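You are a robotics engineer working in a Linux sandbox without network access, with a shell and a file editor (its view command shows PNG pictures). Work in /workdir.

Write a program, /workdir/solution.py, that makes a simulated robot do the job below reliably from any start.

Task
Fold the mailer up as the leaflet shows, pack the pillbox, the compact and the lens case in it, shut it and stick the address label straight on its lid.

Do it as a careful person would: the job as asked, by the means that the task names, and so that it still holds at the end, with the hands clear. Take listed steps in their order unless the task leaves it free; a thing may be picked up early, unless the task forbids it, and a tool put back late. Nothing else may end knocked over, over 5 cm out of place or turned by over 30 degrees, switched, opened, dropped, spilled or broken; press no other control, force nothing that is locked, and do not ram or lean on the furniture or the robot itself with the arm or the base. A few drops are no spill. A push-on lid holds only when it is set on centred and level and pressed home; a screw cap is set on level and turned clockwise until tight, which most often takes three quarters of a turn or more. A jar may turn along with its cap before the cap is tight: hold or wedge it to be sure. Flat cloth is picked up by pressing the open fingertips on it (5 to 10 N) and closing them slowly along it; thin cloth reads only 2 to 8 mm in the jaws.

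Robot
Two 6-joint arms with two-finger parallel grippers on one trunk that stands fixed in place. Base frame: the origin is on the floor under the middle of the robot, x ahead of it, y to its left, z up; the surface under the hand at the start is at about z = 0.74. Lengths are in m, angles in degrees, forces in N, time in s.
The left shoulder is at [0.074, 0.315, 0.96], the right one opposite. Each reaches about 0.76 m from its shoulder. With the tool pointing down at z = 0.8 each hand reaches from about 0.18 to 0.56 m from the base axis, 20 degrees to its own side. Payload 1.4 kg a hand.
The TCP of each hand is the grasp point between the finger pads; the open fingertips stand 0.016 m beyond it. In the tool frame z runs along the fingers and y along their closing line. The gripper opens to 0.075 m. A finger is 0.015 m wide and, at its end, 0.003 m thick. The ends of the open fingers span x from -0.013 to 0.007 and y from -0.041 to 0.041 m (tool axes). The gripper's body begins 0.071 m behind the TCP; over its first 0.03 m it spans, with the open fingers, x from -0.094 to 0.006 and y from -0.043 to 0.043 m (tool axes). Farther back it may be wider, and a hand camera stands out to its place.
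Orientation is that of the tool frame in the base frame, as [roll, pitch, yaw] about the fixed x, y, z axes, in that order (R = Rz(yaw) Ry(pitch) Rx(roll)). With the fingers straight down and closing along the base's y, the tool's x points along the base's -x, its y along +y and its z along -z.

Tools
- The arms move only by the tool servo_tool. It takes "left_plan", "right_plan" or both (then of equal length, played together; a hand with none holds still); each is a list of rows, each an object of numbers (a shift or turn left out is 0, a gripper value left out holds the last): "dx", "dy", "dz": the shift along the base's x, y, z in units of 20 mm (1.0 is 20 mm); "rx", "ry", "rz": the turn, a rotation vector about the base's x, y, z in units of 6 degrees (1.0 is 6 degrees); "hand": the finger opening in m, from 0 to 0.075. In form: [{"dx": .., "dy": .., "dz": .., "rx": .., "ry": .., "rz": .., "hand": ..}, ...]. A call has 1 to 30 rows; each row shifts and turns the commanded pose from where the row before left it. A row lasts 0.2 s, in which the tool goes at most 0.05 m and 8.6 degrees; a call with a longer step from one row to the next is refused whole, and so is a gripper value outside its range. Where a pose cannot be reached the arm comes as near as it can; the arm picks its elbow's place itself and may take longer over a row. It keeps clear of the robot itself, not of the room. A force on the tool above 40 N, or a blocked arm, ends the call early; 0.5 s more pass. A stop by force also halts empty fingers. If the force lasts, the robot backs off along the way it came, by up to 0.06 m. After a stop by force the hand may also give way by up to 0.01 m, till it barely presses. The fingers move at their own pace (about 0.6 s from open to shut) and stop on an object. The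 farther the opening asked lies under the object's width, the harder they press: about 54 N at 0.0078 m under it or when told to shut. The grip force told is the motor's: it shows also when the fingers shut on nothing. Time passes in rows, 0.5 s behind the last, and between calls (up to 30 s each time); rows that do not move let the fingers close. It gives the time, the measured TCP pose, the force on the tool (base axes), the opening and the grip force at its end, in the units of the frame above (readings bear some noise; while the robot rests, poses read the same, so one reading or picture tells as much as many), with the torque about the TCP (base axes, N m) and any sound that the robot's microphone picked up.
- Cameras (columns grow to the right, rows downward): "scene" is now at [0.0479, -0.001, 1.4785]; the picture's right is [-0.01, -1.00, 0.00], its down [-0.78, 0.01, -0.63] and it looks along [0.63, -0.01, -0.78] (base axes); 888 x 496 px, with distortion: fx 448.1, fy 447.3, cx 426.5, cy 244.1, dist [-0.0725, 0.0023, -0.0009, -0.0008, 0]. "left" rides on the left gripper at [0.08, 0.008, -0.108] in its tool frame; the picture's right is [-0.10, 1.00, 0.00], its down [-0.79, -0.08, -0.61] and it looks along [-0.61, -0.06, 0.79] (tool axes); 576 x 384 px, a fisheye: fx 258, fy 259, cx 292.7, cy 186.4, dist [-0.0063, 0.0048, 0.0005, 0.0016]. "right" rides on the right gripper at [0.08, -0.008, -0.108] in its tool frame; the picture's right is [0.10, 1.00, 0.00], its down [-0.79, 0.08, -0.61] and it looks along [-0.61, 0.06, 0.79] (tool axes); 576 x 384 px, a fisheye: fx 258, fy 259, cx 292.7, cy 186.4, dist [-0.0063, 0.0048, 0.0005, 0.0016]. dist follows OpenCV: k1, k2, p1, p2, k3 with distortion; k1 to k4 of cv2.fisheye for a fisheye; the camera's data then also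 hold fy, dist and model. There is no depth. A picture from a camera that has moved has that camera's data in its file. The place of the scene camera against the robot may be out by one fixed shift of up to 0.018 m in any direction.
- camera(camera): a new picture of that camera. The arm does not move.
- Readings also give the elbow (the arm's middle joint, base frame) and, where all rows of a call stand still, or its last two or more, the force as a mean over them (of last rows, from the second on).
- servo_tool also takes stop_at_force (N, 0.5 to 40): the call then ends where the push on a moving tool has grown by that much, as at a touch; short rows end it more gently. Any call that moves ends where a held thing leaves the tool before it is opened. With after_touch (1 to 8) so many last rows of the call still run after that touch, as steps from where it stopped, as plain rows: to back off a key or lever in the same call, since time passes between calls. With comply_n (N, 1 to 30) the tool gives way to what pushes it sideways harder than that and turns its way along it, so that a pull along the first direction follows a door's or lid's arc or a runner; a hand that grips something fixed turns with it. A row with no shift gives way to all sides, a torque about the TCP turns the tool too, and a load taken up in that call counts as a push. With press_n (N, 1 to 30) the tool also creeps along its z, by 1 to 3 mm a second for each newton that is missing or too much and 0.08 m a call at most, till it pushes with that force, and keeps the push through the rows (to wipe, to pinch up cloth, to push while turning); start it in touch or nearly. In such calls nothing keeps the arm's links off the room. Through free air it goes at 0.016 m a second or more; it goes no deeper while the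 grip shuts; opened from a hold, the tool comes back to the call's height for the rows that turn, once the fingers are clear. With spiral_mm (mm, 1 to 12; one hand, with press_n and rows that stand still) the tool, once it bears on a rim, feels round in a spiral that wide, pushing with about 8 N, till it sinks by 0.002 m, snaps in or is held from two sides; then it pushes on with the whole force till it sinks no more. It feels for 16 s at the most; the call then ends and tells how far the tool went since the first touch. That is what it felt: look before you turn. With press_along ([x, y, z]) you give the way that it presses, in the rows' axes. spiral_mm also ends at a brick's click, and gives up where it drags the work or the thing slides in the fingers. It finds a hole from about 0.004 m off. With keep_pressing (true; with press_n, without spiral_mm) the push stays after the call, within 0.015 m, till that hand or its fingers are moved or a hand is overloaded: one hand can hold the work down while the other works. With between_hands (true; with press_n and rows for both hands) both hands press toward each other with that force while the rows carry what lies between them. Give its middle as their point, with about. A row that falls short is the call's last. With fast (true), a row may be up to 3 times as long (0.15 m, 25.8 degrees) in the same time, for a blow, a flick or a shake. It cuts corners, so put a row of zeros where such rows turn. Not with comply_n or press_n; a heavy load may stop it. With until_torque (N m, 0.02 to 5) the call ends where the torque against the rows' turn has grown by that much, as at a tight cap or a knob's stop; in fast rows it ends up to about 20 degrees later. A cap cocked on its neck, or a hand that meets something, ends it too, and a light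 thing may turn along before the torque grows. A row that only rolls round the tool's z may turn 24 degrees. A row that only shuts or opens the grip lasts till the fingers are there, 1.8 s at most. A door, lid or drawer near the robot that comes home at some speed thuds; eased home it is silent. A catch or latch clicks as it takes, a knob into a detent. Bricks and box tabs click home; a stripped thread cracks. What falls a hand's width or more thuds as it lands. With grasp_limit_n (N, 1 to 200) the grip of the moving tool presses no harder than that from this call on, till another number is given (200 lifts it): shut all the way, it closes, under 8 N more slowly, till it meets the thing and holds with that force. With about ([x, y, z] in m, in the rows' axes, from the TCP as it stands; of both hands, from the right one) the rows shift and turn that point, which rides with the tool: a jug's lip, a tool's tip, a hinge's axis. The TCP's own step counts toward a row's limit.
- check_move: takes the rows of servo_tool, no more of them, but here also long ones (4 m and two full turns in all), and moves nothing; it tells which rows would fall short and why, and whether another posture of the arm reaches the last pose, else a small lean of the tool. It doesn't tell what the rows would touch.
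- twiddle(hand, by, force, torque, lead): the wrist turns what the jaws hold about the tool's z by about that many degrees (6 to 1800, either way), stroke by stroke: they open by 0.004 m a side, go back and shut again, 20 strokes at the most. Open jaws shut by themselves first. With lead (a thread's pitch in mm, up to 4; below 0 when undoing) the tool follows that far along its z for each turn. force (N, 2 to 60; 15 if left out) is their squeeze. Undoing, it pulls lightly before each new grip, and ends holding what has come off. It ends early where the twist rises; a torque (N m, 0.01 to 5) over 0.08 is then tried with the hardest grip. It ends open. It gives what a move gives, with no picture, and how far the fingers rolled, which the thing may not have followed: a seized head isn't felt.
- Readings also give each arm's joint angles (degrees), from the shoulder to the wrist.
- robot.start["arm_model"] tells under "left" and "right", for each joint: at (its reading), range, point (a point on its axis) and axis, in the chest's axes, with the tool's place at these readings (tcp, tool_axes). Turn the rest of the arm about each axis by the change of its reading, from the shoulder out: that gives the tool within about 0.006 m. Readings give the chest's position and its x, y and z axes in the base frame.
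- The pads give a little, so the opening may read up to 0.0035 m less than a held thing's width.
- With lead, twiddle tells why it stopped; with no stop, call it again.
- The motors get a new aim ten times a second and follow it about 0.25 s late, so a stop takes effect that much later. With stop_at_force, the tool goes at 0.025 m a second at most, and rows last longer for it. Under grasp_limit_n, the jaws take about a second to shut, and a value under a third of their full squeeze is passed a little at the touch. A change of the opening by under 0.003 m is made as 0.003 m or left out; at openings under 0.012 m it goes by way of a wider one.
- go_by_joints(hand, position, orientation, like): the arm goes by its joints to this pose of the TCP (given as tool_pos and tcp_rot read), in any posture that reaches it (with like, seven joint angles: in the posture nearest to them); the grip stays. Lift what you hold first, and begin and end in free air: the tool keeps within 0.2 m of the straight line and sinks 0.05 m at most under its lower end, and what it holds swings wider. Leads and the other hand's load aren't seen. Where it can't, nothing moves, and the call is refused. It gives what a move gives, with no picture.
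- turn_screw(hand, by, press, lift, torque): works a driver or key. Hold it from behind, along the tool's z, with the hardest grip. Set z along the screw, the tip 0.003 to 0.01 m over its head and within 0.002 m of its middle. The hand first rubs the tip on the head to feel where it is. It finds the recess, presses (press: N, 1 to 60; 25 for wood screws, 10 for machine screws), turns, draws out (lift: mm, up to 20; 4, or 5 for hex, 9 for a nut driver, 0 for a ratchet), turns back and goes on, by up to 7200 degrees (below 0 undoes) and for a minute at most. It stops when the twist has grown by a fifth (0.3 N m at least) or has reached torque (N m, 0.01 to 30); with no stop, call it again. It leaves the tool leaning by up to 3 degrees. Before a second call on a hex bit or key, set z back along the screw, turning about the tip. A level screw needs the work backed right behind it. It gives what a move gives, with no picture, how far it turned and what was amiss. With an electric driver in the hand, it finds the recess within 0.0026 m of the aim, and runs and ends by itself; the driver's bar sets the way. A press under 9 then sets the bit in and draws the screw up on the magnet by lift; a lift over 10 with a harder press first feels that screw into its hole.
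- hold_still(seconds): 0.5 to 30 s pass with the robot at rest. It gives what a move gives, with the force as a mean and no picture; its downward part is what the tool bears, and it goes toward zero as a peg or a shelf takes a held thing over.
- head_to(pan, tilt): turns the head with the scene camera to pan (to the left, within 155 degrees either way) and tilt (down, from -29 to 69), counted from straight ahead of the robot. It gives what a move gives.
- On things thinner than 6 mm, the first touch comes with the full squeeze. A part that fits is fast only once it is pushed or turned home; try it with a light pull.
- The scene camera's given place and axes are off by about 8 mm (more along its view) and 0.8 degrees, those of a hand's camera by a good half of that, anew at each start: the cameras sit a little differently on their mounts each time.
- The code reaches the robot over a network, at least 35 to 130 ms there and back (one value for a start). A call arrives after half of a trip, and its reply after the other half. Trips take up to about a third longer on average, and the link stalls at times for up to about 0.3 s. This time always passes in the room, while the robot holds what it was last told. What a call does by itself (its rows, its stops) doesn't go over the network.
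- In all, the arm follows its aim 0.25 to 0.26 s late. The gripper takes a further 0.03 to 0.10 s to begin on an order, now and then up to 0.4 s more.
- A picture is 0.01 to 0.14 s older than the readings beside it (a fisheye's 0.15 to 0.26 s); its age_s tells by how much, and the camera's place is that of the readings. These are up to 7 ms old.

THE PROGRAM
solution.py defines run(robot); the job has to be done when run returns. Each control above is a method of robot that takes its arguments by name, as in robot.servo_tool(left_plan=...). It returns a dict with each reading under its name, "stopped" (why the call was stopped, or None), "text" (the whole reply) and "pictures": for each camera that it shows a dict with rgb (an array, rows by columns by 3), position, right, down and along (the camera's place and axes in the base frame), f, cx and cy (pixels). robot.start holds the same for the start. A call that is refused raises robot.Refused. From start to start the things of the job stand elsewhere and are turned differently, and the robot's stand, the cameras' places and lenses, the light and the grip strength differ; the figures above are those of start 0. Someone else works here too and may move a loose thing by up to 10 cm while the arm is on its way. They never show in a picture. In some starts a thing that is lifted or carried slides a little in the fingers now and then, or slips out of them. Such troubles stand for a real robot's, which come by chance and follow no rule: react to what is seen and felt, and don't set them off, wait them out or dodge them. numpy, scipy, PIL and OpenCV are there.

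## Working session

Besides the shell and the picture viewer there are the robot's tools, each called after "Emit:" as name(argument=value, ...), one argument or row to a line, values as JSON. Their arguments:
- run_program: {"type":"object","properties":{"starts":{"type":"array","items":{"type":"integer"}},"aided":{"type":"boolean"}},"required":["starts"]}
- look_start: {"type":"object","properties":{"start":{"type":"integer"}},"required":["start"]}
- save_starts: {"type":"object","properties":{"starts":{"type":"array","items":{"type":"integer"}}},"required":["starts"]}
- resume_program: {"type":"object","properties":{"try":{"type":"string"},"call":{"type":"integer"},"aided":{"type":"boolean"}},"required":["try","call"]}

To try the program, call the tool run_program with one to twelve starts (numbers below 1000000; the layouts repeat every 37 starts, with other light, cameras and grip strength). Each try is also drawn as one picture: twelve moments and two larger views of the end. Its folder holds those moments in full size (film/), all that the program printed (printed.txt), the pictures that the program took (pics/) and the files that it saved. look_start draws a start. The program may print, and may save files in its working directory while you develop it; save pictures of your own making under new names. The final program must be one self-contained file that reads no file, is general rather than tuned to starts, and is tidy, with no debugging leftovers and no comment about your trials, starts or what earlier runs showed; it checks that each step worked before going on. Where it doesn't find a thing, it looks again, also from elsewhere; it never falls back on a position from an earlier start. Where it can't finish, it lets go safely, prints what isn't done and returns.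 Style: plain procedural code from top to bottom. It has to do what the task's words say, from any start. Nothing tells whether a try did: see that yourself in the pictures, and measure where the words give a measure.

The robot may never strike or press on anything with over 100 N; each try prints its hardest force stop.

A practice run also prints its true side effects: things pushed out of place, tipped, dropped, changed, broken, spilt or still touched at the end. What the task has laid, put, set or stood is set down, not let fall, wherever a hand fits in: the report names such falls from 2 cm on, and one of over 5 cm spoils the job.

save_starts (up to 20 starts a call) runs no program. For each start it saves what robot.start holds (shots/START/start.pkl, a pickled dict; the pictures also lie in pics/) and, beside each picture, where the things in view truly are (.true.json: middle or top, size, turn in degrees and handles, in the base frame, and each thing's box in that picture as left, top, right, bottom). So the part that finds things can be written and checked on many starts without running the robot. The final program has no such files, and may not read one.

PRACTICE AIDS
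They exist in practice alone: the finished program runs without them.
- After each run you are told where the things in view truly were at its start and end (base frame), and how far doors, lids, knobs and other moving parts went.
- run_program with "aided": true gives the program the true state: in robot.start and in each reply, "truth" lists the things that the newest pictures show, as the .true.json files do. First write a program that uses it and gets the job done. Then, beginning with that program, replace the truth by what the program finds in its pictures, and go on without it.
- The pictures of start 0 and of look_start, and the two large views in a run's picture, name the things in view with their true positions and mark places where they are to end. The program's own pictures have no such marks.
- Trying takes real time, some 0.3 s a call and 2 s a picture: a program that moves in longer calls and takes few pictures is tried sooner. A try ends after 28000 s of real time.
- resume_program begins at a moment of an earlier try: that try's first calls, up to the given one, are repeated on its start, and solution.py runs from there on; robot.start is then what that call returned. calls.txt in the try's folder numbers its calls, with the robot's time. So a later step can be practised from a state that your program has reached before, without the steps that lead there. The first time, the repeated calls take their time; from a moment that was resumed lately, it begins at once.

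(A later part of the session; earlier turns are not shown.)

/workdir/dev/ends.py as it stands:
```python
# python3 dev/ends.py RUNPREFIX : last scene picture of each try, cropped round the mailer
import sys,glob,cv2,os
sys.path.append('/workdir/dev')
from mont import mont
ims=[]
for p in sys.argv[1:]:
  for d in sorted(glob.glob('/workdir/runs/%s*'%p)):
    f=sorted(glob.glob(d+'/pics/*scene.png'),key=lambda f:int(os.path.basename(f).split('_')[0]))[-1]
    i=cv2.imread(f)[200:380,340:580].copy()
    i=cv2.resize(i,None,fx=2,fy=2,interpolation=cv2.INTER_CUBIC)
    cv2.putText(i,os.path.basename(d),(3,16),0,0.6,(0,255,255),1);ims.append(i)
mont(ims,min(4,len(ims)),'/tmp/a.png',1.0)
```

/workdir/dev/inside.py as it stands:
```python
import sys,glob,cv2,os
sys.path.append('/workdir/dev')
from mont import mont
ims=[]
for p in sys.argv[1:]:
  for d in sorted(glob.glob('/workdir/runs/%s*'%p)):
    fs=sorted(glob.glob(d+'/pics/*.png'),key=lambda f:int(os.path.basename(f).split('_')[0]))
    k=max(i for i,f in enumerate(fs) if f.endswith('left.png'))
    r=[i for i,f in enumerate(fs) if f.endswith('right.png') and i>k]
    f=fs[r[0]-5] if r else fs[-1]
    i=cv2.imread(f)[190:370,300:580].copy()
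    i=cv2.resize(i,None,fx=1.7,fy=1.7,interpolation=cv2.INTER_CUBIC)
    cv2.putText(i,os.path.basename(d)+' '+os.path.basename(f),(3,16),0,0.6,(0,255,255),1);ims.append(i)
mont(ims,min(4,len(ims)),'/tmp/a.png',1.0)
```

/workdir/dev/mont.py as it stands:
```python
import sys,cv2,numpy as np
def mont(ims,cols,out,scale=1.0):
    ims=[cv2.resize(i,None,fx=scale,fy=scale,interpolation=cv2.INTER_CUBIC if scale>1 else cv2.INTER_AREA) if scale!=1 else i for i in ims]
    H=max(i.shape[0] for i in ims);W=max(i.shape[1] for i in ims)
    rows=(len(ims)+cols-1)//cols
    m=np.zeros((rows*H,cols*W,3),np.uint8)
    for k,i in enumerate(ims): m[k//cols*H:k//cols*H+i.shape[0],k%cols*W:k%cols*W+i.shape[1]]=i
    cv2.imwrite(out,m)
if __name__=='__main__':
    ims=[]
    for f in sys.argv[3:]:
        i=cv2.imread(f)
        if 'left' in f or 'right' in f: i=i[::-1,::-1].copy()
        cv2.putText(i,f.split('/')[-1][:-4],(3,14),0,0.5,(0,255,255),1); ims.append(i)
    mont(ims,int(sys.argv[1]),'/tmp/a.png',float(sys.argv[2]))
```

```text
truly, at the end (base frame, m): lens case middle [0.4, -0.026, 0.751], turned -90.0 degrees; address label middle [0.427, -0.009, 0.806], turned -90.0 degrees; label feeder middle [0.441, -0.331, 0.777], turned -97.0 degrees; lost property board middle [0.531, 0.366, 0.745], turned -45.0 degrees; mailer left wall top middle [0.416, 0.09, 0.805], turned to 87.3 degrees (shut 90.0, open 0.0); mailer right wall top middle [0.414, -0.08, 0.805], turned to 85.2 degrees (shut 90.0, open 0.0); mailer left outer wall middle [0.416, 0.094, 0.773], turned to 89.6 degrees (shut 90.0, open 0.0); mailer right front ear middle [0.383, -0.08, 0.772], turned to 89.5 degrees (shut 90.0, open 0.0); mailer left inner wall middle [0.415, 0.087, 0.774], turned to 92.0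 degrees (shut 90.0, open 0.0); mailer right outer wall middle [0.414, -0.083, 0.773], turned to 89.6 degrees (shut 90.0, open 0.0); mailer right inner wall middle [0.414, -0.076, 0.774], turned to 94.2 degrees (shut 90.0, open 0.0); mailer right lid wing middle [0.415, -0.07, 0.78], turned to 93.1 degrees (shut 90.0, open 0.0)
truly, parts that move: mailer front wall turns from 90 (shut) to 0 (open) degrees: 0 at the start, -38.9 to 160.9 on the way, 89.4 at the end; mailer right front ear turns from 90 (shut) to 0 (open) degrees: -0 at the start, -77.8 to 163.6 on the way, 89.5 at the end; mailer left front ear turns from 90 (shut) to 0 (open) degrees: -0 at the start, -77.8 to 165.3 on the way, 89.5 at the end; mailer right outer wall turns from 90 (shut) to 0 (open) degrees: -0 at the start, -1.5 to 90.5 on the way, 89.6 at the end; mailer left outer wall turns from 90 (shut) to 0 (open) degrees: -0 at the start, -1.5 to 90.5 on the way, 89.6 at the end; mailer right wall top turns from 90 (shut) to 0 (open) degrees: 0 at the start, -3 to 87.5 on the way, 85.2 at the end; mailer left wall top turns from 90 (shut) to 0 (open) degrees: 0 at the start, -3.3 to 88.4 on the way, 87.3 at the end; mailer back wall turns from 90 (shut) to 0 (open) degrees: -0 at the start, -0.2 to 114.4 on the way, 90.9 at the end
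The mailer is packed, shut and labelled.

start 1236: the program ran to its end; ended at 1342 s after 735 calls; force stops 0; side effects: none; picture: runs/143_start1236/film.png
truly, at the start (base frame, m): mailer middle [0.401, -0.04, 0.741], turned -101.0 degrees; pillbox middle [0.597, 0.447, 0.759], turned -23.0 degrees; mailer inside top [0.405, -0.041, 0.743], turned -101.0 degrees; compact middle [0.566, 0.374, 0.758], turned -23.0 degrees; lens case middle [0.534, 0.3, 0.758], turned -23.0 degrees; address label middle [0.457, -0.383, 0.815], turned -121.0 degrees; label feeder middle [0.489, -0.403, 0.777], turned -121.0 degrees; mailer right inner wall middle [0.365, -0.226, 0.741], turned to 0.0 degrees (shut 90.0, open 0.0); mailer right wall top middle [0.371, -0.192, 0.741], turned to 0.0 degrees (shut 90.0, open 0.0); mailer right outer wall middle [0.378, -0.158, 0.741], turned to -0.0 degrees (shut 90.0, open 0.0); mailer right front ear middle [0.295, -0.132, 0.741], turned to -0.0 degrees (shut 90.0, open 0.0); mailer right back ear middle [0.465, -0.164, 0.741], turned to 0.0 degrees (shut 90.0, open 0.0); lost property board middle [0.564, 0.369, 0.745], turned -23.0 degrees; mailer right lid wing middle [0.553, -0.172, 0.741], turned to 0.0 degrees (shut 90.0, open 0.0)
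truly, at the end (base frame, m): lens case middle [0.404, -0.046, 0.751], turned -90.0 degrees; address label middle [0.422, -0.031, 0.807], turned -94.0 degrees; label feeder middle [0.489, -0.403, 0.777], turned -121.0 degrees; lost property board middle [0.564, 0.369, 0.745], turned -23.0 degrees; mailer right wall top middle [0.417, -0.099, 0.805], turned to 88.8 degrees (shut 90.0, open 0.0); mailer left wall top middle [0.424, 0.071, 0.805], turned to 86.0 degrees (shut 90.0, open 0.0); mailer right outer wall middle [0.417, -0.102, 0.773], turned to 89.6 degrees (shut 90.0, open 0.0); mailer right lid wing middle [0.417, -0.09, 0.782], turned to 92.5 degrees (shut 90.0, open 0.0); mailer right inner wall middle [0.417, -0.095, 0.774], turned to 90.5 degrees (shut 90.0, open 0.0); mailer left outer wall middle [0.425, 0.075, 0.773], turned to 89.6 degrees (shut 90.0, open 0.0); mailer left lid wing middle [0.424, 0.062, 0.782], turned to 91.5 degrees (shut 90.0, open 0.0); mailer left inner wall middle [0.424, 0.068, 0.774], turned to 93.3 degrees (shut 90.0, open 0.0)
truly, parts that move: mailer right inner wall turns from 90 (shut) to 0 (open) degrees: 0 at the start, 0 to 135.3 on the way, 90.5 at the end; mailer right wall top turns from 90 (shut) to 0 (open) degrees: 0 at the start, -2.8 to 91.1 on the way, 88.8 at the end; mailer right outer wall turns from 90 (shut) to 0 (open) degrees: -0 at the start, -2.1 to 90.5 on the way, 89.6 at the end; mailer right front ear turns from 90 (shut) to 0 (open) degrees: -0 at the start, -76.8 to 168.6 on the way, 89.5 at the end; mailer right back ear turns from 90 (shut) to 0 (open) degrees: 0 at the start, -0.1 to 160.8 on the way, 89.5 at the end; mailer right lid wing turns from 90 (shut) to 0 (open) degrees: 0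 at the start, 0 to 166.2 on the way, 92.5 at the end; mailer left inner wall turns from 90 (shut) to 0 (open) degrees: 0 at the start, -0.1 to 138.9 on the way, 93.3 at the end; mailer left front ear turns from 90 (shut) to 0 (open) degrees: -0 at the start, -76.8 to 166.1 on the way, 89.5 at the end
The mailer is packed, shut and labelled.

start 1237: the program ran to its end; ended at 1245 s after 671 calls; force stops 0; side effects: none; picture: runs/143_start1237/film.png
truly, at the start (base frame, m): mailer middle [0.443, -0.115, 0.741], turned -58.0 degrees; pillbox middle [0.378, 0.349, 0.759], turned 60.0 degrees; mailer inside top [0.446, -0.113, 0.743], turned -58.0 degrees; compact middle [0.447, 0.309, 0.758], turned 60.0 degrees; lens case middle [0.516, 0.269, 0.758], turned 60.0 degrees; address label middle [0.384, -0.437, 0.815], turned -117.0 degrees; lost property board middle [0.451, 0.306, 0.745], turned 60.0 degrees; label feeder middle [0.418, -0.454, 0.777], turned -117.0 degrees; mailer left inner wall middle [0.342, 0.045, 0.741], turned to 0.0 degrees (shut 90.0, open 0.0); mailer left wall top middle [0.36, 0.016, 0.741], turned to 0.0 degrees (shut 90.0, open 0.0); mailer left back ear middle [0.457, 0.025, 0.741], turned to 0.0 degrees (shut 90.0, open 0.0); mailer left lid wing middle [0.537, 0.063, 0.741], turned to 0.0 degrees (shut 90.0, open 0.0); mailer left outer wall middle [0.379, -0.013, 0.741], turned to -0.0 degrees (shut 90.0, open 0.0); mailer right front ear middle [0.428, -0.254, 0.741], turned to -0.0 degrees (shut 90.0, open 0.0); mailer left front ear middle [0.311, -0.068, 0.741], turned to -0.0 degrees (shut 90.0, open 0.0); mailer back wall middle [0.517, -0.068, 0.741], turned to -0.0 degrees (shut 90.0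, open 0.0)
truly, at the end (base frame, m): lens case middle [0.4, -0.068, 0.751], turned -92.0 degrees; address label middle [0.418, -0.056, 0.805], turned -93.0 degrees; label feeder middle [0.418, -0.454, 0.777], turned -118.0 degrees; lost property board middle [0.451, 0.306, 0.745], turned 60.0 degrees; mailer right wall top middle [0.412, -0.125, 0.805], turned to 88.6 degrees (shut 90.0, open 0.0); mailer right outer wall middle [0.411, -0.128, 0.773], turned to 89.6 degrees (shut 90.0, open 0.0); mailer right inner wall middle [0.412, -0.121, 0.774], turned to 90.7 degrees (shut 90.0, open 0.0); mailer right lid wing middle [0.413, -0.116, 0.78], turned to 92.9 degrees (shut 90.0, open 0.0); mailer left wall top middle [0.421, 0.045, 0.805], turned to 86.3 degrees (shut 90.0, open 0.0)
truly, parts that move: mailer left inner wall turns from 90 (shut) to 0 (open) degrees: 0 at the start, -0.2 to 140 on the way, 93 at the end; mailer left wall top turns from 90 (shut) to 0 (open) degrees: 0 at the start, -3.2 to 87.4 on the way, 86.3 at the end; mailer left back ear turns from 90 (shut) to 0 (open) degrees: 0 at the start, 0 to 157.1 on the way, 90 at the end; mailer left lid wing turns from 90 (shut) to 0 (open) degrees: 0 at the start, 0 to 162.4 on the way, 90.6 at the end; mailer left outer wall turns from 90 (shut) to 0 (open) degrees: -0 at the start, -1.7 to 90.5 on the way, 89.6 at the end; mailer right front ear turns from 90 (shut) to 0 (open) degrees: -0 at the start, -75 to 172 on the way, 89.5 at the end; mailer left front ear turns from 90 (shut) to 0 (open) degrees: -0 at the start, -75 to 167.9 on the way, 89.5 at the end; mailer back wall turns from 90 (shut) to 0 (open) degrees: -0 at the start, -0 to 119.2 on the way, 90.9 at the end
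The mailer is packed, shut and labelled.

start 1238: the program ran to its end; ended at 1362 s after 717 calls; force stops 0; side effects: none; picture: runs/143_start1238/film.png
truly, at the start (base frame, m): mailer middle [0.438, 0.067, 0.741], turned -94.0 degrees; pillbox middle [0.68, 0.264, 0.759], turned -148.0 degrees; mailer inside top [0.442, 0.066, 0.743], turned -94.0 degrees; compact middle [0.638, 0.332, 0.758], turned -148.0 degrees; lens case middle [0.596, 0.4, 0.758], turned -148.0 degrees; address label middle [0.494, -0.39, 0.815], turned -67.0 degrees; mailer right front ear middle [0.343, -0.036, 0.741], turned to -0.0 degrees (shut 90.0, open 0.0); mailer front wall middle [0.351, 0.074, 0.741], turned to 0.0 degrees (shut 90.0, open 0.0); mailer right outer wall middle [0.429, -0.053, 0.741], turned to -0.0 degrees (shut 90.0, open 0.0); mailer right wall top middle [0.426, -0.088, 0.741], turned to 0.0 degrees (shut 90.0, open 0.0); mailer right inner wall middle [0.423, -0.122, 0.741], turned to 0.0 degrees (shut 90.0, open 0.0); mailer left front ear middle [0.36, 0.183, 0.741], turned to -0.0 degrees (shut 90.0, open 0.0); mailer right back ear middle [0.516, -0.05, 0.741], turned to 0.0 degrees (shut 90.0, open 0.0); mailer back wall middle [0.526, 0.06, 0.741], turned to -0.0 degrees (shut 90.0, open 0.0); mailer left outer wall middle [0.448, 0.186, 0.741], turned to -0.0 degrees (shut 90.0, open 0.0); mailer left wall top middle [0.45, 0.221, 0.741], turned to 0.0 degrees (shut 90.0, open 0.0)
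truly, at the end (base frame, m): mailer middle [0.425, -0.091, 0.741], turned -91.0 degrees; lens case middle [0.409, -0.119, 0.751], turned 90.0 degrees; address label middle [0.428, -0.112, 0.806], turned -93.0 degrees; mailer right wall top middle [0.423, -0.176, 0.805], turned to 85.6 degrees (shut 90.0, open 0.0); label feeder middle [0.529, -0.375, 0.777], turned -67.0 degrees; mailer right outer wall middle [0.423, -0.18, 0.773], turned to 89.6 degrees (shut 90.0, open 0.0); mailer right lid wing middle [0.423, -0.167, 0.781], turned to 92.8 degrees (shut 90.0, open 0.0); mailer right inner wall middle [0.423, -0.173, 0.774], turned to 93.7 degrees (shut 90.0, open 0.0); mailer lid middle [0.425, -0.091, 0.804], turned to 89.1 degrees (shut 90.0, open 0.0); mailer tuck flap middle [0.371, -0.09, 0.776], turned to 90.6 degrees (shut 90.0, open 0.0); mailer front wall middle [0.368, -0.09, 0.773], turned to 89.4 degrees (shut 90.0, open 0.0)
truly, parts that move: mailer right front ear turns from 90 (shut) to 0 (open) degrees: -0 at the start, -76.7 to 168.1 on the way, 89.5 at the end; mailer front wall turns from 90 (shut) to 0 (open) degrees: 0 at the start, -38.8 to 160.6 on the way, 89.4 at the end; mailer right outer wall turns from 90 (shut) to 0 (open) degrees: -0 at the start, -1.3 to 90.5 on the way, 89.6 at the end; mailer right wall top turns from 90 (shut) to 0 (open) degrees: 0 at the start, -3 to 88.3 on the way, 85.6 at the end; mailer right inner wall turns from 90 (shut) to 0 (open) degrees: 0 at the start, 0 to 134.2 on the way, 93.7 at the end; mailer left front ear turns from 90 (shut) to 0 (open) degrees: -0 at the start, -76.7 to 168 on the way, 90 at the end; mailer right back ear turns from 90 (shut) to 0 (open) degrees: 0 at the start,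 0 to 160.6 on the way, 89.5 at the end; mailer back wall turns from 90 (shut) to 0 (open) degrees: -0 at the start, -0 to 91.2 on the way, 91 at the end
The mailer is packed, shut and labelled.

start 1239: the program ran to its end; ended at 1275 s after 667 calls; force stops 0; side effects: none; picture: runs/143_start1239/film.png
truly, at the start (base frame, m): mailer middle [0.42, 0.048, 0.741], turned -76.0 degrees; pillbox middle [0.559, 0.33, 0.759], turned -105.0 degrees; mailer inside top [0.424, 0.049, 0.743], turned -76.0 degrees; compact middle [0.482, 0.351, 0.758], turned -105.0 degrees; lens case middle [0.405, 0.372, 0.758], turned -105.0 degrees; address label middle [0.475, -0.373, 0.815], turned -87.0 degrees; mailer right front ear middle [0.362, -0.08, 0.741], turned to -0.0 degrees (shut 90.0, open 0.0); mailer front wall middle [0.335, 0.026, 0.741], turned to 0.0 degrees (shut 90.0, open 0.0); mailer right outer wall middle [0.449, -0.069, 0.741], turned to -0.0 degrees (shut 90.0, open 0.0); mailer left front ear middle [0.309, 0.133, 0.741], turned to -0.0 degrees (shut 90.0, open 0.0); mailer right wall top middle [0.457, -0.103, 0.741], turned to 0.0 degrees (shut 90.0, open 0.0); mailer right inner wall middle [0.466, -0.136, 0.741], turned to 0.0 degrees (shut 90.0, open 0.0); mailer left outer wall middle [0.391, 0.164, 0.741], turned to -0.0 degrees (shut 90.0, open 0.0); mailer right back ear middle [0.53, -0.038, 0.741], turned to 0.0 degrees (shut 90.0, open 0.0); mailer back wall middle [0.505, 0.069, 0.741], turned to -0.0 degrees (shut 90.0, open 0.0); mailer left wall top middle [0.382, 0.198, 0.741], turned to 0.0 degrees (shut 90.0, open 0.0)
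truly, at the end (base frame, m): lens case middle [0.416, -0.039, 0.751], turned 88.0 degrees; address label middle [0.433, -0.027, 0.806], turned -92.0 degrees; label feeder middle [0.513, -0.371, 0.777], turned -87.0 degrees; lost property board middle [0.477, 0.353, 0.745], turned -105.0 degrees; mailer right wall top middle [0.428, -0.092, 0.805], turned to 85.5 degrees (shut 90.0, open 0.0); mailer left wall top middle [0.435, 0.078, 0.805], turned to 86.8 degrees (shut 90.0, open 0.0); mailer right outer wall middle [0.427, -0.096, 0.773], turned to 89.6 degrees (shut 90.0, open 0.0); mailer right inner wall middle [0.428, -0.089, 0.774], turned to 93.8 degrees (shut 90.0, open 0.0); mailer right lid wing middle [0.428, -0.083, 0.781], turned to 93.9 degrees (shut 90.0, open 0.0); mailer left outer wall middle [0.435, 0.081, 0.773], turned to 89.6 degrees (shut 90.0, open 0.0)
truly, parts that move: mailer right front ear turns from 90 (shut) to 0 (open) degrees: -0 at the start, -75.6 to 164.8 on the way, 89.5 at the end; mailer front wall turns from 90 (shut) to 0 (open) degrees: 0 at the start, -39.5 to 160.3 on the way, 89.4 at the end; mailer right outer wall turns from 90 (shut) to 0 (open) degrees: -0 at the start, -1.7 to 90.4 on the way, 89.6 at the end; mailer left front ear turns from 90 (shut) to 0 (open) degrees: -0 at the start, -75.6 to 169.8 on the way, 89.5 at the end; mailer right wall top turns from 90 (shut) to 0 (open) degrees: 0 at the start, -2.9 to 88 on the way, 85.5 at the end; mailer right inner wall turns from 90 (shut) to 0 (open) degrees: 0 at the start, -0.3 to 134.8 on the way, 93.8 at the end; mailer left outer wall turns from 90 (shut) to 0 (open) degrees: -0 at the start, -1.7 to 90.5 on the way, 89.6 at the end; mailer right back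 ear turns from 90 (shut) to 0 (open) degrees: 0 at the start, 0 to 161.9 on the way, 89.5 at the end
The mailer is packed, shut and labelled.

start 1240: the program ran to its end; ended at 1272 s after 690 calls; force stops 0; side effects: none; picture: runs/143_start1240/film.png
truly, at the start (base frame, m): mailer middle [0.393, -0.105, 0.741], turned -106.0 degrees; pillbox middle [0.594, 0.358, 0.759], turned -45.0 degrees; mailer inside top [0.397, -0.106, 0.743], turned -106.0 degrees; compact middle [0.538, 0.301, 0.758], turned -45.0 degrees; lens case middle [0.482, 0.244, 0.758], turned -45.0 degrees; address label middle [0.367, -0.476, 0.815], turned -68.0 degrees; mailer front wall middle [0.309, -0.081, 0.741], turned to 0.0 degrees (shut 90.0, open 0.0); mailer right front ear middle [0.279, -0.187, 0.741], turned to -0.0 degrees (shut 90.0, open 0.0); mailer right outer wall middle [0.36, -0.22, 0.741], turned to -0.0 degrees (shut 90.0, open 0.0); mailer right wall top middle [0.35, -0.254, 0.741], turned to 0.0 degrees (shut 90.0, open 0.0); mailer left front ear middle [0.34, 0.025, 0.741], turned to -0.0 degrees (shut 90.0, open 0.0); mailer back wall middle [0.478, -0.13, 0.741], turned to -0.0 degrees (shut 90.0, open 0.0); mailer right inner wall middle [0.34, -0.287, 0.741], turned to 0.0 degrees (shut 90.0, open 0.0); mailer left outer wall middle [0.426, 0.01, 0.741], turned to -0.0 degrees (shut 90.0, open 0.0); mailer right back ear middle [0.446, -0.235, 0.741], turned to 0.0 degrees (shut 90.0, open 0.0); mailer left wall top middle [0.436, 0.044, 0.741], turned to 0.0 degrees (shut 90.0, open 0.0)
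truly, at the end (base frame, m): lens case middle [0.409, -0.105, 0.751], turned -91.0 degrees; address label middle [0.42, -0.089, 0.805], turned -93.0 degrees; label feeder middle [0.402, -0.462, 0.777], turned -67.0 degrees; mailer right wall top middle [0.423, -0.155, 0.805], turned to 85.8 degrees (shut 90.0, open 0.0); mailer right outer wall middle [0.423, -0.158, 0.773], turned to 89.6 degrees (shut 90.0, open 0.0); mailer right lid wing middle [0.424, -0.145, 0.78], turned to 94.4 degrees (shut 90.0, open 0.0); mailer right inner wall middle [0.423, -0.151, 0.774], turned to 93.6 degrees (shut 90.0, open 0.0); lost property board middle [0.535, 0.297, 0.745], turned -45.0 degrees; mailer lid middle [0.426, -0.069, 0.803], turned to 90.2 degrees (shut 90.0, open 0.0); mailer tuck flap middle [0.371, -0.068, 0.774], turned to 89.4 degrees (shut 90.0, open 0.0); mailer front wall middle [0.368, -0.068, 0.773], turned to 89.4 degrees (shut 90.0, open 0.0)
truly, parts that move: mailer front wall turns from 90 (shut) to 0 (open) degrees: 0 at the start, -39.6 to 159.5 on the way, 89.4 at the end; mailer right front ear turns from 90 (shut) to 0 (open) degrees: -0 at the start, -72.7 to 166.9 on the way, 89.5 at the end; mailer right outer wall turns from 90 (shut) to 0 (open) degrees: -0 at the start, -1.9 to 90.4 on the way, 89.6 at the end; mailer right wall top turns from 90 (shut) to 0 (open) degrees: 0 at the start, -2.8 to 88.4 on the way, 85.8 at the end; mailer left front ear turns from 90 (shut) to 0 (open) degrees: -0 at the start, -72.7 to 165 on the way, 89.5 at the end; mailer back wall turns from 90 (shut) to 0 (open) degrees: -0 at the start, -0.3 to 137.2 on the way, 90.9 at the end; mailer right inner wall turns from 90 (shut) to 0 (open) degrees: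 0 at the start, 0 to 130.4 on the way, 93.6 at the end; mailer left outer wall turns from 90 (shut) to 0 (open) degrees: -0 at the start, -1.9 to 90.5 on the way, 89.6 at the end
The mailer is packed, shut and labelled.

start 1241: the program ran to its end; ended at 1315 s after 712 calls; force stops 0; side effects: none; picture: runs/143_start1241/film.png
truly, at the start (base frame, m): mailer middle [0.412, -0.087, 0.741], turned -113.0 degrees; pillbox middle [0.512, 0.292, 0.759], turned 29.0 degrees; mailer inside top [0.416, -0.089, 0.743], turned -113.0 degrees; compact middle [0.551, 0.222, 0.758], turned 29.0 degrees; lens case middle [0.59, 0.152, 0.758], turned 29.0 degrees; address label middle [0.385, -0.491, 0.815], turned -109.0 degrees; mailer right front ear middle [0.289, -0.155, 0.741], turned to -0.0 degrees (shut 90.0, open 0.0); mailer front wall middle [0.331, -0.053, 0.741], turned to 0.0 degrees (shut 90.0, open 0.0); mailer right outer wall middle [0.365, -0.198, 0.741], turned to -0.0 degrees (shut 90.0, open 0.0); mailer right wall top middle [0.352, -0.23, 0.741], turned to 0.0 degrees (shut 90.0, open 0.0); mailer right inner wall middle [0.339, -0.261, 0.741], turned to 0.0 degrees (shut 90.0, open 0.0); mailer right back ear middle [0.449, -0.222, 0.741], turned to 0.0 degrees (shut 90.0, open 0.0); mailer left front ear middle [0.375, 0.048, 0.741], turned to -0.0 degrees (shut 90.0, open 0.0); mailer back wall middle [0.493, -0.121, 0.741], turned to -0.0 degrees (shut 90.0, open 0.0); mailer left outer wall middle [0.458, 0.024, 0.741], turned to -0.0 degrees (shut 90.0, open 0.0); mailer left wall top middle [0.472, 0.056, 0.741], turned to 0.0 degrees (shut 90.0, open 0.0)
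truly, at the end (base frame, m): mailer middle [0.44, -0.066, 0.741], turned -92.0 degrees; pillbox middle [0.479, -0.074, 0.752], turned -92.0 degrees; compact middle [0.435, -0.035, 0.751], turned 41.0 degrees; lens case middle [0.425, -0.095, 0.751], turned -91.0 degrees; address label middle [0.438, -0.083, 0.805], turned -92.0 degrees; label feeder middle [0.421, -0.504, 0.777], turned -109.0 degrees; mailer right wall top middle [0.438, -0.151, 0.805], turned to 86.2 degrees (shut 90.0, open 0.0); mailer right outer wall middle [0.438, -0.155, 0.773], turned to 89.6 degrees (shut 90.0, open 0.0); mailer right inner wall middle [0.438, -0.147, 0.774], turned to 93.1 degrees (shut 90.0, open 0.0); mailer right lid wing middle [0.439, -0.141, 0.78], turned to 95.4 degrees (shut 90.0, open 0.0); mailer lid middle [0.441, -0.066, 0.803], turned to 90.7 degrees (shut 90.0, open 0.0); mailer front wall middle [0.383, -0.064, 0.773], turned to 89.4 degrees (shut 90.0, open 0.0); mailer tuck flap middle [0.386, -0.064, 0.773], turned to 88.9 degrees (shut 90.0, open 0.0); lost property board middle [0.554, 0.218, 0.745], turned 29.0 degrees
truly, parts that move: mailer right front ear turns from 90 (shut) to 0 (open) degrees: -0 at the start, -55.9 to 165.8 on the way, 89.5 at the end; mailer front wall turns from 90 (shut) to 0 (open) degrees: 0 at the start, -39.1 to 154.8 on the way, 89.4 at the end; mailer right outer wall turns from 90 (shut) to 0 (open) degrees: -0 at the start, -1.1 to 90.4 on the way, 89.6 at the end; mailer right wall top turns from 90 (shut) to 0 (open) degrees: 0 at the start, -2.7 to 88.5 on the way, 86.2 at the end; mailer right inner wall turns from 90 (shut) to 0 (open) degrees: 0 at the start, -0.1 to 126 on the way, 93.1 at the end; mailer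 right back ear turns from 90 (shut) to 0 (open) degrees: 0 at the start, 0 to 162.6 on the way, 89.5 at the end; mailer left front ear turns from 90 (shut) to 0 (open) degrees: -0 at the start, -55.9 to 170.7 on the way, 89.8 at the end; mailer back wall turns from 90 (shut) to 0 (open) degrees: -0 at the start, -0.2 to 114.3 on the way, 91 at the end
The mailer is packed, shut and labelled.

start 1242: the program ran to its end; ended at 1440 s after 754 calls; force stops 1, the hardest at 40 N; side effects: none; picture: runs/143_start1242/film.png
truly, at the start (base frame, m): mailer middle [0.372, 0.006, 0.741], turned -105.0 degrees; pillbox middle [0.612, 0.245, 0.759], turned -123.0 degrees; mailer inside top [0.375, 0.005, 0.743], turned -105.0 degrees; compact middle [0.544, 0.288, 0.758], turned -123.0 degrees; lens case middle [0.477, 0.332, 0.758], turned -123.0 degrees; address label middle [0.342, -0.439, 0.815], turned -83.0 degrees; mailer right front ear middle [0.259, -0.077, 0.741], turned to -0.0 degrees (shut 90.0, open 0.0); mailer right outer wall middle [0.34, -0.11, 0.741], turned to -0.0 degrees (shut 90.0, open 0.0); mailer right wall top middle [0.331, -0.143, 0.741], turned to 0.0 degrees (shut 90.0, open 0.0); mailer right inner wall middle [0.322, -0.176, 0.741], turned to 0.0 degrees (shut 90.0, open 0.0); mailer front wall middle [0.287, 0.029, 0.741], turned to 0.0 degrees (shut 90.0, open 0.0); mailer right back ear middle [0.426, -0.123, 0.741], turned to 0.0 degrees (shut 90.0, open 0.0); mailer back wall middle [0.457, -0.017, 0.741], turned to -0.0 degrees (shut 90.0, open 0.0); mailer left front ear middle [0.317, 0.135, 0.741], turned to -0.0 degrees (shut 90.0, open 0.0); mailer left outer wall middle [0.403, 0.122,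 0.741], turned to -0.0 degrees (shut 90.0, open 0.0); mailer right lid wing middle [0.514, -0.136, 0.741], turned to 0.0 degrees (shut 90.0, open 0.0)
truly, at the end (base frame, m): mailer middle [0.427, -0.073, 0.741], turned -88.0 degrees; lens case middle [0.414, -0.111, 0.751], turned 92.0 degrees; address label middle [0.428, -0.086, 0.805], turned -88.0 degrees; label feeder middle [0.379, -0.434, 0.777], turned -83.0 degrees; mailer right wall top middle [0.431, -0.158, 0.805], turned to 89.5 degrees (shut 90.0, open 0.0); mailer right outer wall middle [0.431, -0.162, 0.773], turned to 89.6 degrees (shut 90.0, open 0.0); mailer right lid wing middle [0.431, -0.149, 0.78], turned to 93.2 degrees (shut 90.0, open 0.0); mailer right inner wall middle [0.431, -0.154, 0.774], turned to 89.9 degrees (shut 90.0, open 0.0); mailer lid middle [0.428, -0.073, 0.803], turned to 90.7 degrees (shut 90.0, open 0.0); mailer front wall middle [0.37, -0.075, 0.773], turned to 89.4 degrees (shut 90.0, open 0.0); mailer tuck flap middle [0.373, -0.075, 0.773], turned to 88.9 degrees (shut 90.0, open 0.0); lost property board middle [0.54, 0.291, 0.745], turned -123.0 degrees; mailer back wall middle [0.483, -0.071, 0.773], turned to 91.0 degrees (shut 90.0, open 0.0)
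truly, parts that move: mailer right front ear turns from 90 (shut) to 0 (open) degrees: -0 at the start, -75.8 to 164 on the way, 89.5 at the end; mailer right outer wall turns from 90 (shut) to 0 (open) degrees: -0 at the start, -0.7 to 90.4 on the way, 89.6 at the end; mailer right wall top turns from 90 (shut) to 0 (open) degrees: 0 at the start, -3 to 91.8 on the way, 89.5 at the end; mailer right inner wall turns from 90 (shut) to 0 (open) degrees: 0 at the start, 0 to 133.8 on the way, 89.9 at the end; mailer front wall turns from 90 (shut) to 0 (open) degrees: 0 at the start, -39.5 to 160.3 on the way, 89.4 at the end; mailer right back ear turns from 90 (shut) to 0 (open) degrees: 0 at the start, -0.1 to 161.5 on the way, 89.5 at the end; mailer back wall turns from 90 (shut) to 0 (open) degrees: -0 at the start, -0.3 to 109.2 on the way, 91 at the end; mailer left front ear turns from 90 (shut) to 0 (open) degrees: -0 at the start, -75.8 to 162.5 on the way, 89.8 at the end
The mailer is packed, shut and labelled.

start 1243: the program ran to its end; ended at 1245 s after 669 calls; force stops 1, the hardest at 40 N; side effects: none; picture: runs/143_start1243/film.png
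truly, at the start (base frame, m): mailer middle [0.366, 0.001, 0.741], turned -86.0 degrees; pillbox middle [0.484, 0.271, 0.759], turned 175.0 degrees; mailer inside top [0.37, 0.001, 0.743], turned -86.0 degrees; compact middle [0.492, 0.351, 0.758], turned 175.0 degrees; lens case middle [0.499, 0.431, 0.758], turned 175.0 degrees; address label middle [0.343, -0.358, 0.815], turned -100.0 degrees; mailer right front ear middle [0.288, -0.115, 0.741], turned to -0.0 degrees (shut 90.0, open 0.0); mailer front wall middle [0.279, -0.006, 0.741], turned to 0.0 degrees (shut 90.0, open 0.0); mailer right outer wall middle [0.375, -0.119, 0.741], turned to -0.0 degrees (shut 90.0, open 0.0); mailer right wall top middle [0.377, -0.154, 0.741], turned to 0.0 degrees (shut 90.0, open 0.0); mailer right inner wall middle [0.38, -0.188, 0.741], turned to 0.0 degrees (shut 90.0, open 0.0); mailer left front ear middle [0.272, 0.104, 0.741], turned to -0.0 degrees (shut 90.0, open 0.0); mailer right back ear middle [0.461, -0.103, 0.741], turned to 0.0 degrees (shut 90.0, open 0.0); mailer back wall middle [0.454, 0.007, 0.741], turned to -0.0 degrees (shut 90.0, open 0.0); mailer left outer wall middle [0.358, 0.12, 0.741], turned to -0.0 degrees (shut 90.0, open 0.0); mailer left wall top middle [0.355, 0.155, 0.741], turned to 0.0 degrees (shut 90.0, open 0.0)
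truly, at the end (base frame, m): lens case middle [0.418, -0.062, 0.751], turned 94.0 degrees; address label middle [0.431, -0.045, 0.806], turned -88.0 degrees; label feeder middle [0.38, -0.365, 0.777], turned -100.0 degrees; lost property board middle [0.492, 0.356, 0.745], turned 175.0 degrees; mailer right wall top middle [0.433, -0.113, 0.805], turned to 85.2 degrees (shut 90.0, open 0.0); mailer right outer wall middle [0.433, -0.117, 0.773], turned to 89.6 degrees (shut 90.0, open 0.0); mailer right lid wing middle [0.433, -0.104, 0.781], turned to 93.6 degrees (shut 90.0, open 0.0); mailer right inner wall middle [0.433, -0.109, 0.774], turned to 94.1 degrees (shut 90.0, open 0.0)
truly, parts that move: mailer right front ear turns from 90 (shut) to 0 (open) degrees: -0 at the start, -75.6 to 168.9 on the way, 89.5 at the end; mailer front wall turns from 90 (shut) to 0 (open) degrees: 0 at the start, -43.1 to 160.3 on the way, 89.4 at the end; mailer right outer wall turns from 90 (shut) to 0 (open) degrees: -0 at the start, -2.9 to 90.4 on the way, 89.6 at the end; mailer right wall top turns from 90 (shut) to 0 (open) degrees: 0 at the start, -3 to 87.5 on the way, 85.2 at the end; mailer right inner wall turns from 90 (shut) to 0 (open) degrees: 0 at the start, 0 to 133.4 on the way, 94.1 at the end; mailer left front ear turns from 90 (shut) to 0 (open) degrees: -0 at the start, -75.6 to 166.1 on the way, 89.5 at the end; mailer right back ear turns from 90 (shut) to 0 (open) degrees: 0 at the start, -1 to 160.6 on the way, 89.5 at the end; mailer back wall turns from 90 (shut) to 0 (open) degrees: -0 at the start, -0.3 to 117.3 on the way, 90.9 at the end
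The mailer is packed, shut and labelled.
```

```bash
cd /workdir && cmp solution.py dev/final_143.py && echo same && python3 dev/ends.py 143 && cp /tmp/a.png /tmp/ends143.png && python3 dev/inside.py 143 && cp /tmp/a.png /tmp/inside143.png; for d in runs/143_*; do echo $d $(grep -c go_by_joints $d/calls.txt) $(wc -l < $d/calls.txt); cat $d/printed.txt | tail -5; done
```

```text
same
runs/143_start1232 1 731
The mailer is packed, shut and labelled.
runs/143_start1233 0 667
The mailer is packed, shut and labelled.
runs/143_start1234 0 685
The mailer is packed, shut and labelled.
runs/143_start1235 1 678
The mailer is packed, shut and labelled.
runs/143_start1236 2 735
The mailer is packed, shut and labelled.
runs/143_start1237 0 671
The mailer is packed, shut and labelled.
runs/143_start1238 0 717
The mailer is packed, shut and labelled.
runs/143_start1239 0 667
The mailer is packed, shut and labelled.
runs/143_start1240 0 690
The mailer is packed, shut and labelled.
runs/143_start1241 0 712
The mailer is packed, shut and labelled.
runs/143_start1242 3 754
The mailer is packed, shut and labelled.
runs/143_start1243 0 669
The mailer is packed, shut and labelled.
```

View /tmp/ends143.png

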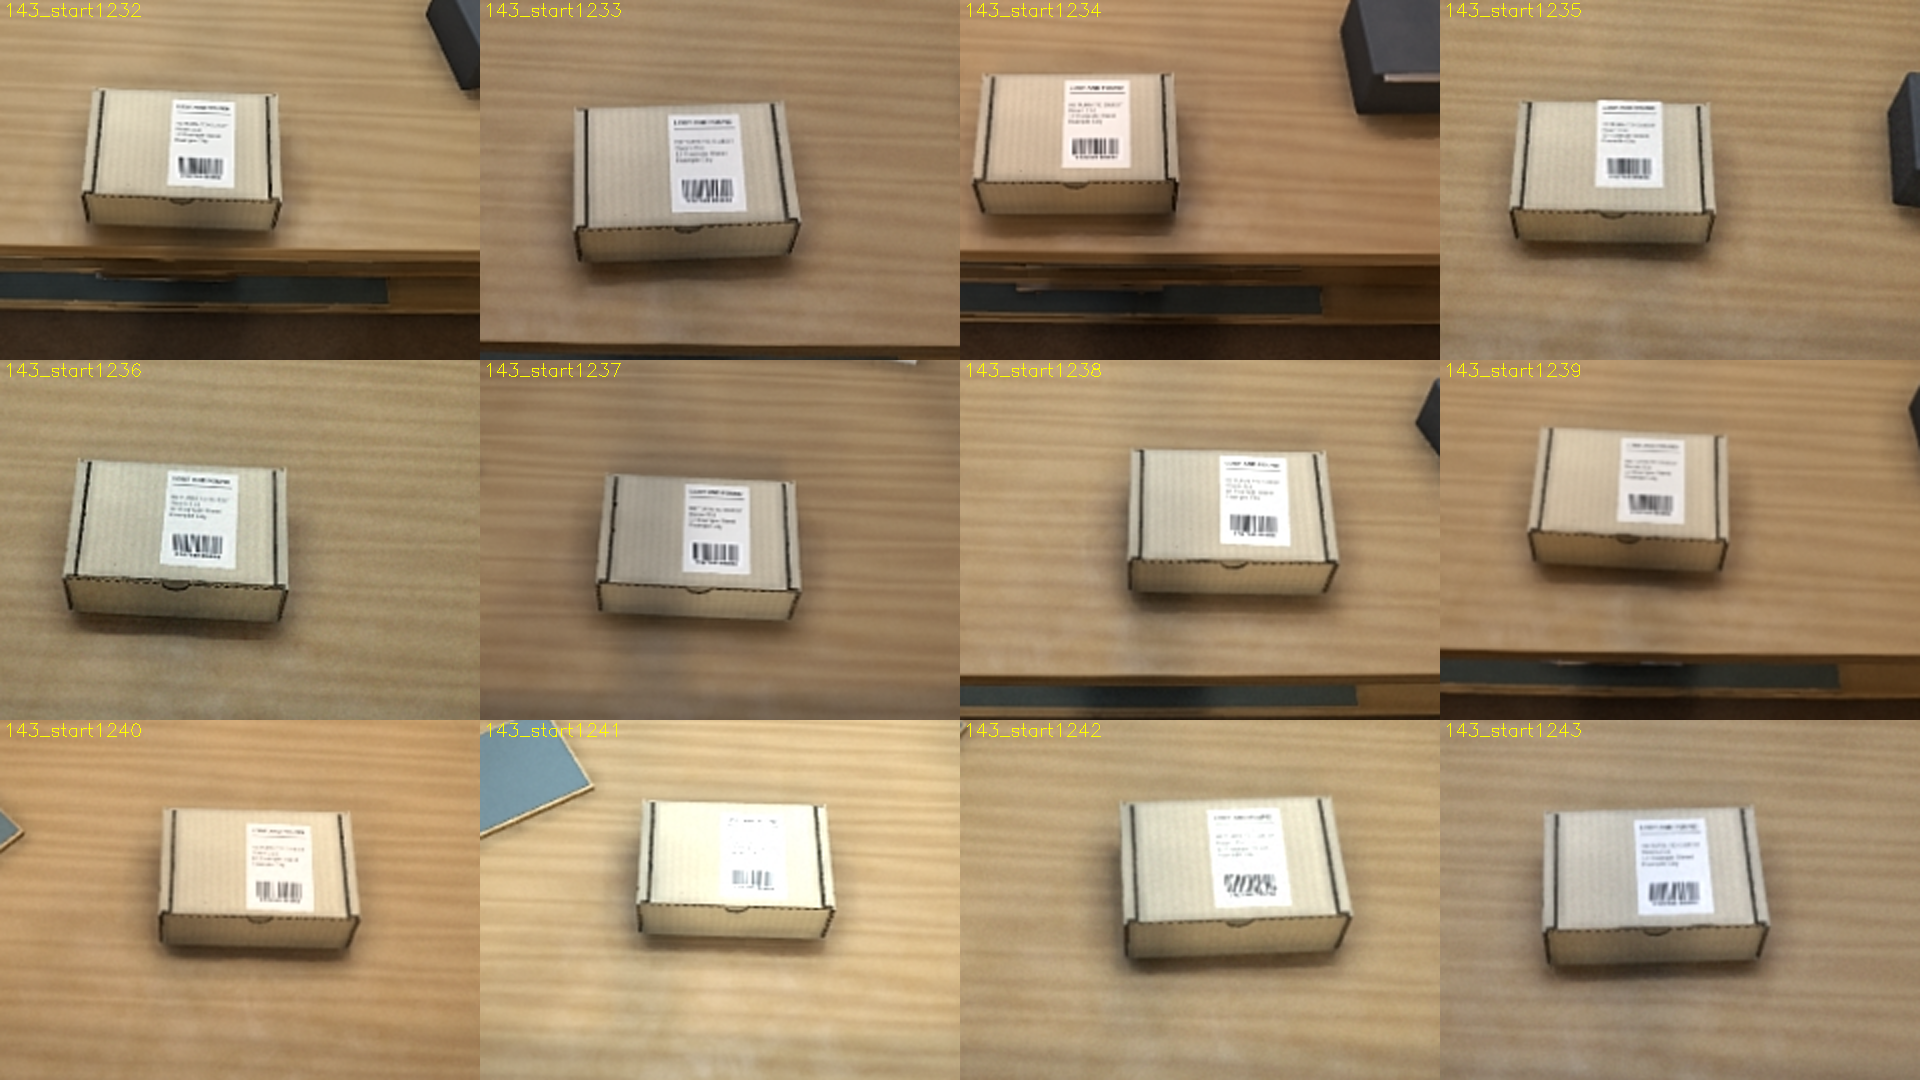

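View /tmp/inside143.png

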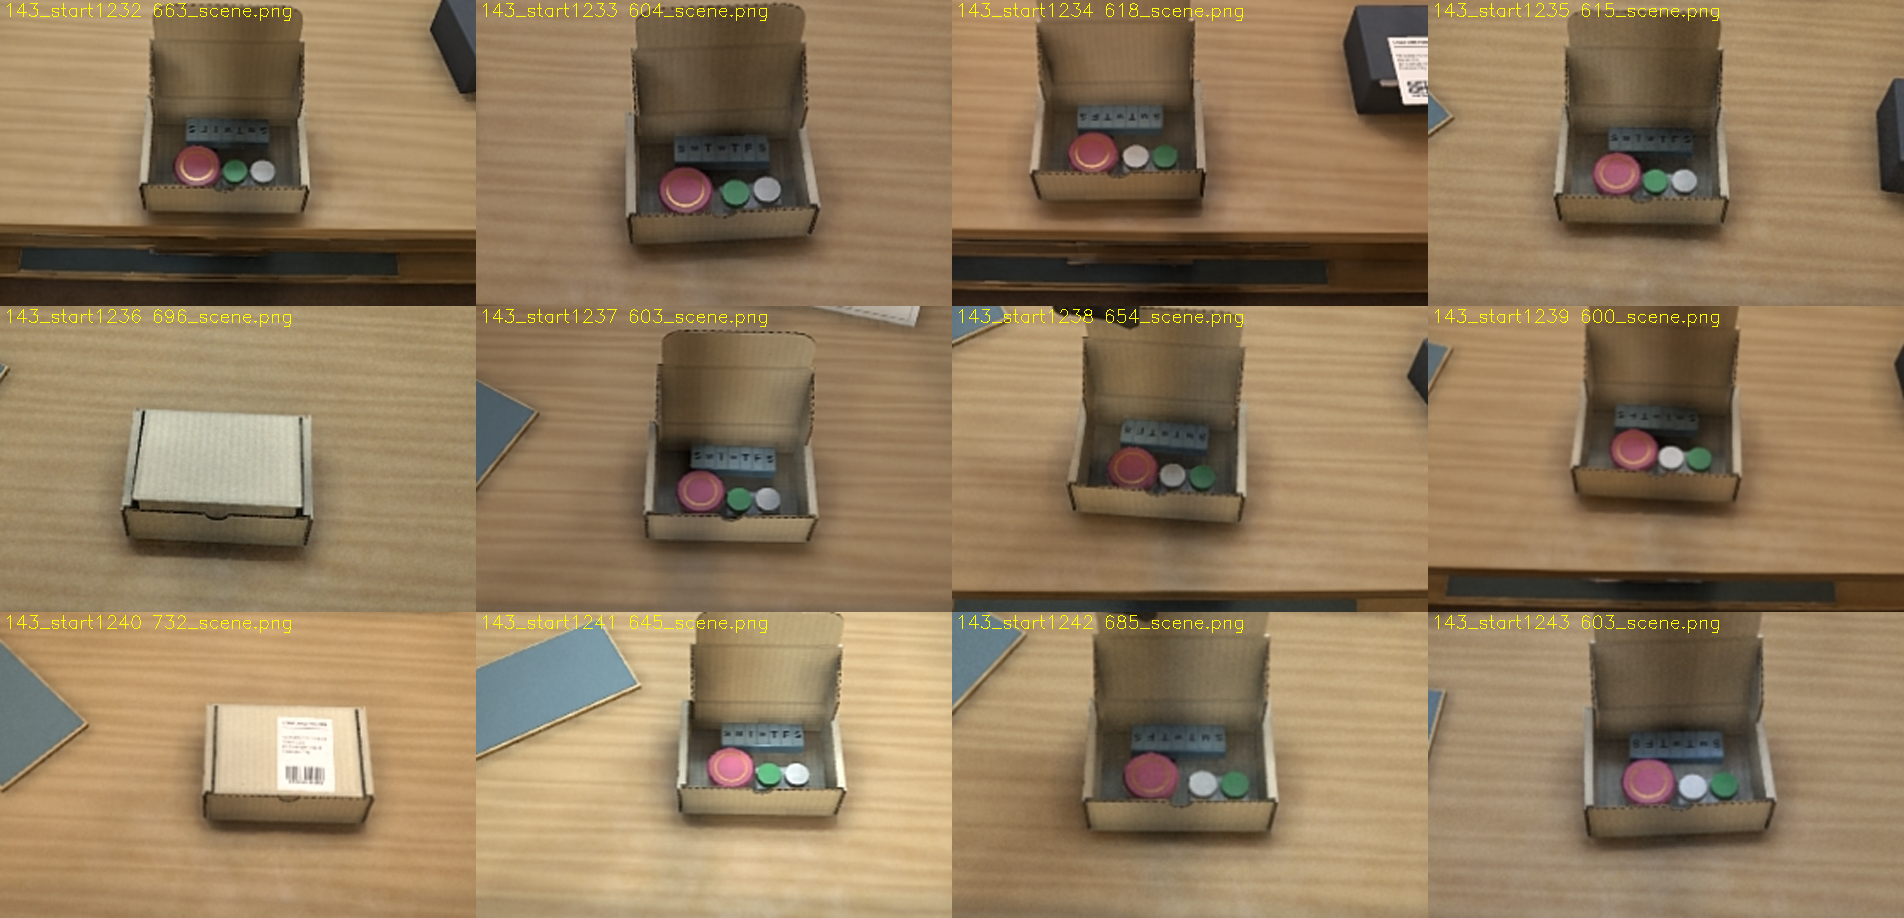

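```bash
cd /workdir && cat dev/inside.py; for s in 1235 1236 1240; do echo == $s; ls runs/143_start$s; ls runs/143_start$s/film; ls runs/143_start$s/pics | grep scene.png | tail -22 | tr '\n' ' '; echo; done; ls runs | grep ^143 | head -30
```

```text
import sys,glob,cv2,os
sys.path.append('/workdir/dev')
from mont import mont
ims=[]
for p in sys.argv[1:]:
  for d in sorted(glob.glob('/workdir/runs/%s*'%p)):
    fs=sorted(glob.glob(d+'/pics/*.png'),key=lambda f:int(os.path.basename(f).split('_')[0]))
    k=max(i for i,f in enumerate(fs) if f.endswith('left.png'))
    r=[i for i,f in enumerate(fs) if f.endswith('right.png') and i>k]
    f=fs[r[0]-5] if r else fs[-1]
    i=cv2.imread(f)[190:370,300:580].copy()
    i=cv2.resize(i,None,fx=1.7,fy=1.7,interpolation=cv2.INTER_CUBIC)
    cv2.putText(i,os.path.basename(d)+' '+os.path.basename(f),(3,16),0,0.6,(0,255,255),1);ims.append(i)
mont(ims,min(4,len(ims)),'/tmp/a.png',1.0)
== 1235
calls.txt
film
film.png
pics
printed.txt
solution.py
00_0s.png
01_96s.png
02_283s.png
03_450s.png
04_718s.png
05_852s.png
06_898s.png
07_901s.png
08_1012s.png
09_1144s.png
10_1241s.png
11_1242s.png
507_scene.png 519_scene.png 520_scene.png 522_scene.png 523_scene.png 524_scene.png 539_scene.png 553_scene.png 554_scene.png 564_scene.png 585_scene.png 594_scene.png 615_scene.png 624_scene.png 639_scene.png 665_scene.png 667_scene.png 684_scene.png 700_scene.png 701_scene.png 718_scene.png 719_scene.png 
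== 1236
calls.txt
film
film.png
pics
printed.txt
solution.py
00_0s.png
01_133s.png
02_377s.png
03_587s.png
04_826s.png
05_882s.png
06_929s.png
07_973s.png
08_1127s.png
09_1248s.png
10_1311s.png
11_1342s.png
547_scene.png 549_scene.png 550_scene.png 551_scene.png 564_scene.png 575_scene.png 576_scene.png 588_scene.png 609_scene.png 621_scene.png 642_scene.png 654_scene.png 669_scene.png 696_scene.png 709_scene.png 725_scene.png 727_scene.png 743_scene.png 760_scene.png 761_scene.png 778_scene.png 779_scene.png 
== 1240
calls.txt
film
film.png
pics
printed.txt
solution.py
00_0s.png
01_142s.png
02_259s.png
03_486s.png
04_765s.png
05_824s.png
06_871s.png
07_892s.png
08_1018s.png
09_1195s.png
10_1244s.png
11_1272s.png
504_scene.png 505_scene.png 507_scene.png 508_scene.png 509_scene.png 521_scene.png 533_scene.png 534_scene.png 546_scene.png 566_scene.png 578_scene.png 599_scene.png 610_scene.png 625_scene.png 652_scene.png 654_scene.png 676_scene.png 697_scene.png 713_scene.png 714_scene.png 731_scene.png 732_scene.png 
143_start1232
143_start1233
143_start1234
143_start1235
143_start1236
143_start1237
143_start1238
143_start1239
143_start1240
143_start1241
143_start1242
143_start1243
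```

```bash
cd /workdir && for s in 1232 1235 1236 1238 1241 1242 1243; do echo == $s; grep -n -i -E "go_by_joints|stop(ped)?:|slip|left the|thud" runs/143_start$s/calls.txt | cut -c1-170 | head -12; done; head -3 runs/143_start1236/calls.txt | cut -c1-250
```

```text
== 1232
378:378 710.4 s go_by_joints
== 1235
362:362 699.3 s go_by_joints
== 1236
657:657 1191.0 s go_by_joints
663:663 1197.8 s go_by_joints
== 1238
== 1241
== 1242
162:162 317.2 s go_by_joints
168:168 325.1 s go_by_joints
473:473 938.2 s go_by_joints
== 1243
1 2.0 s servo_tool
2 3.1 s head_to
3 3.2 s camera
```

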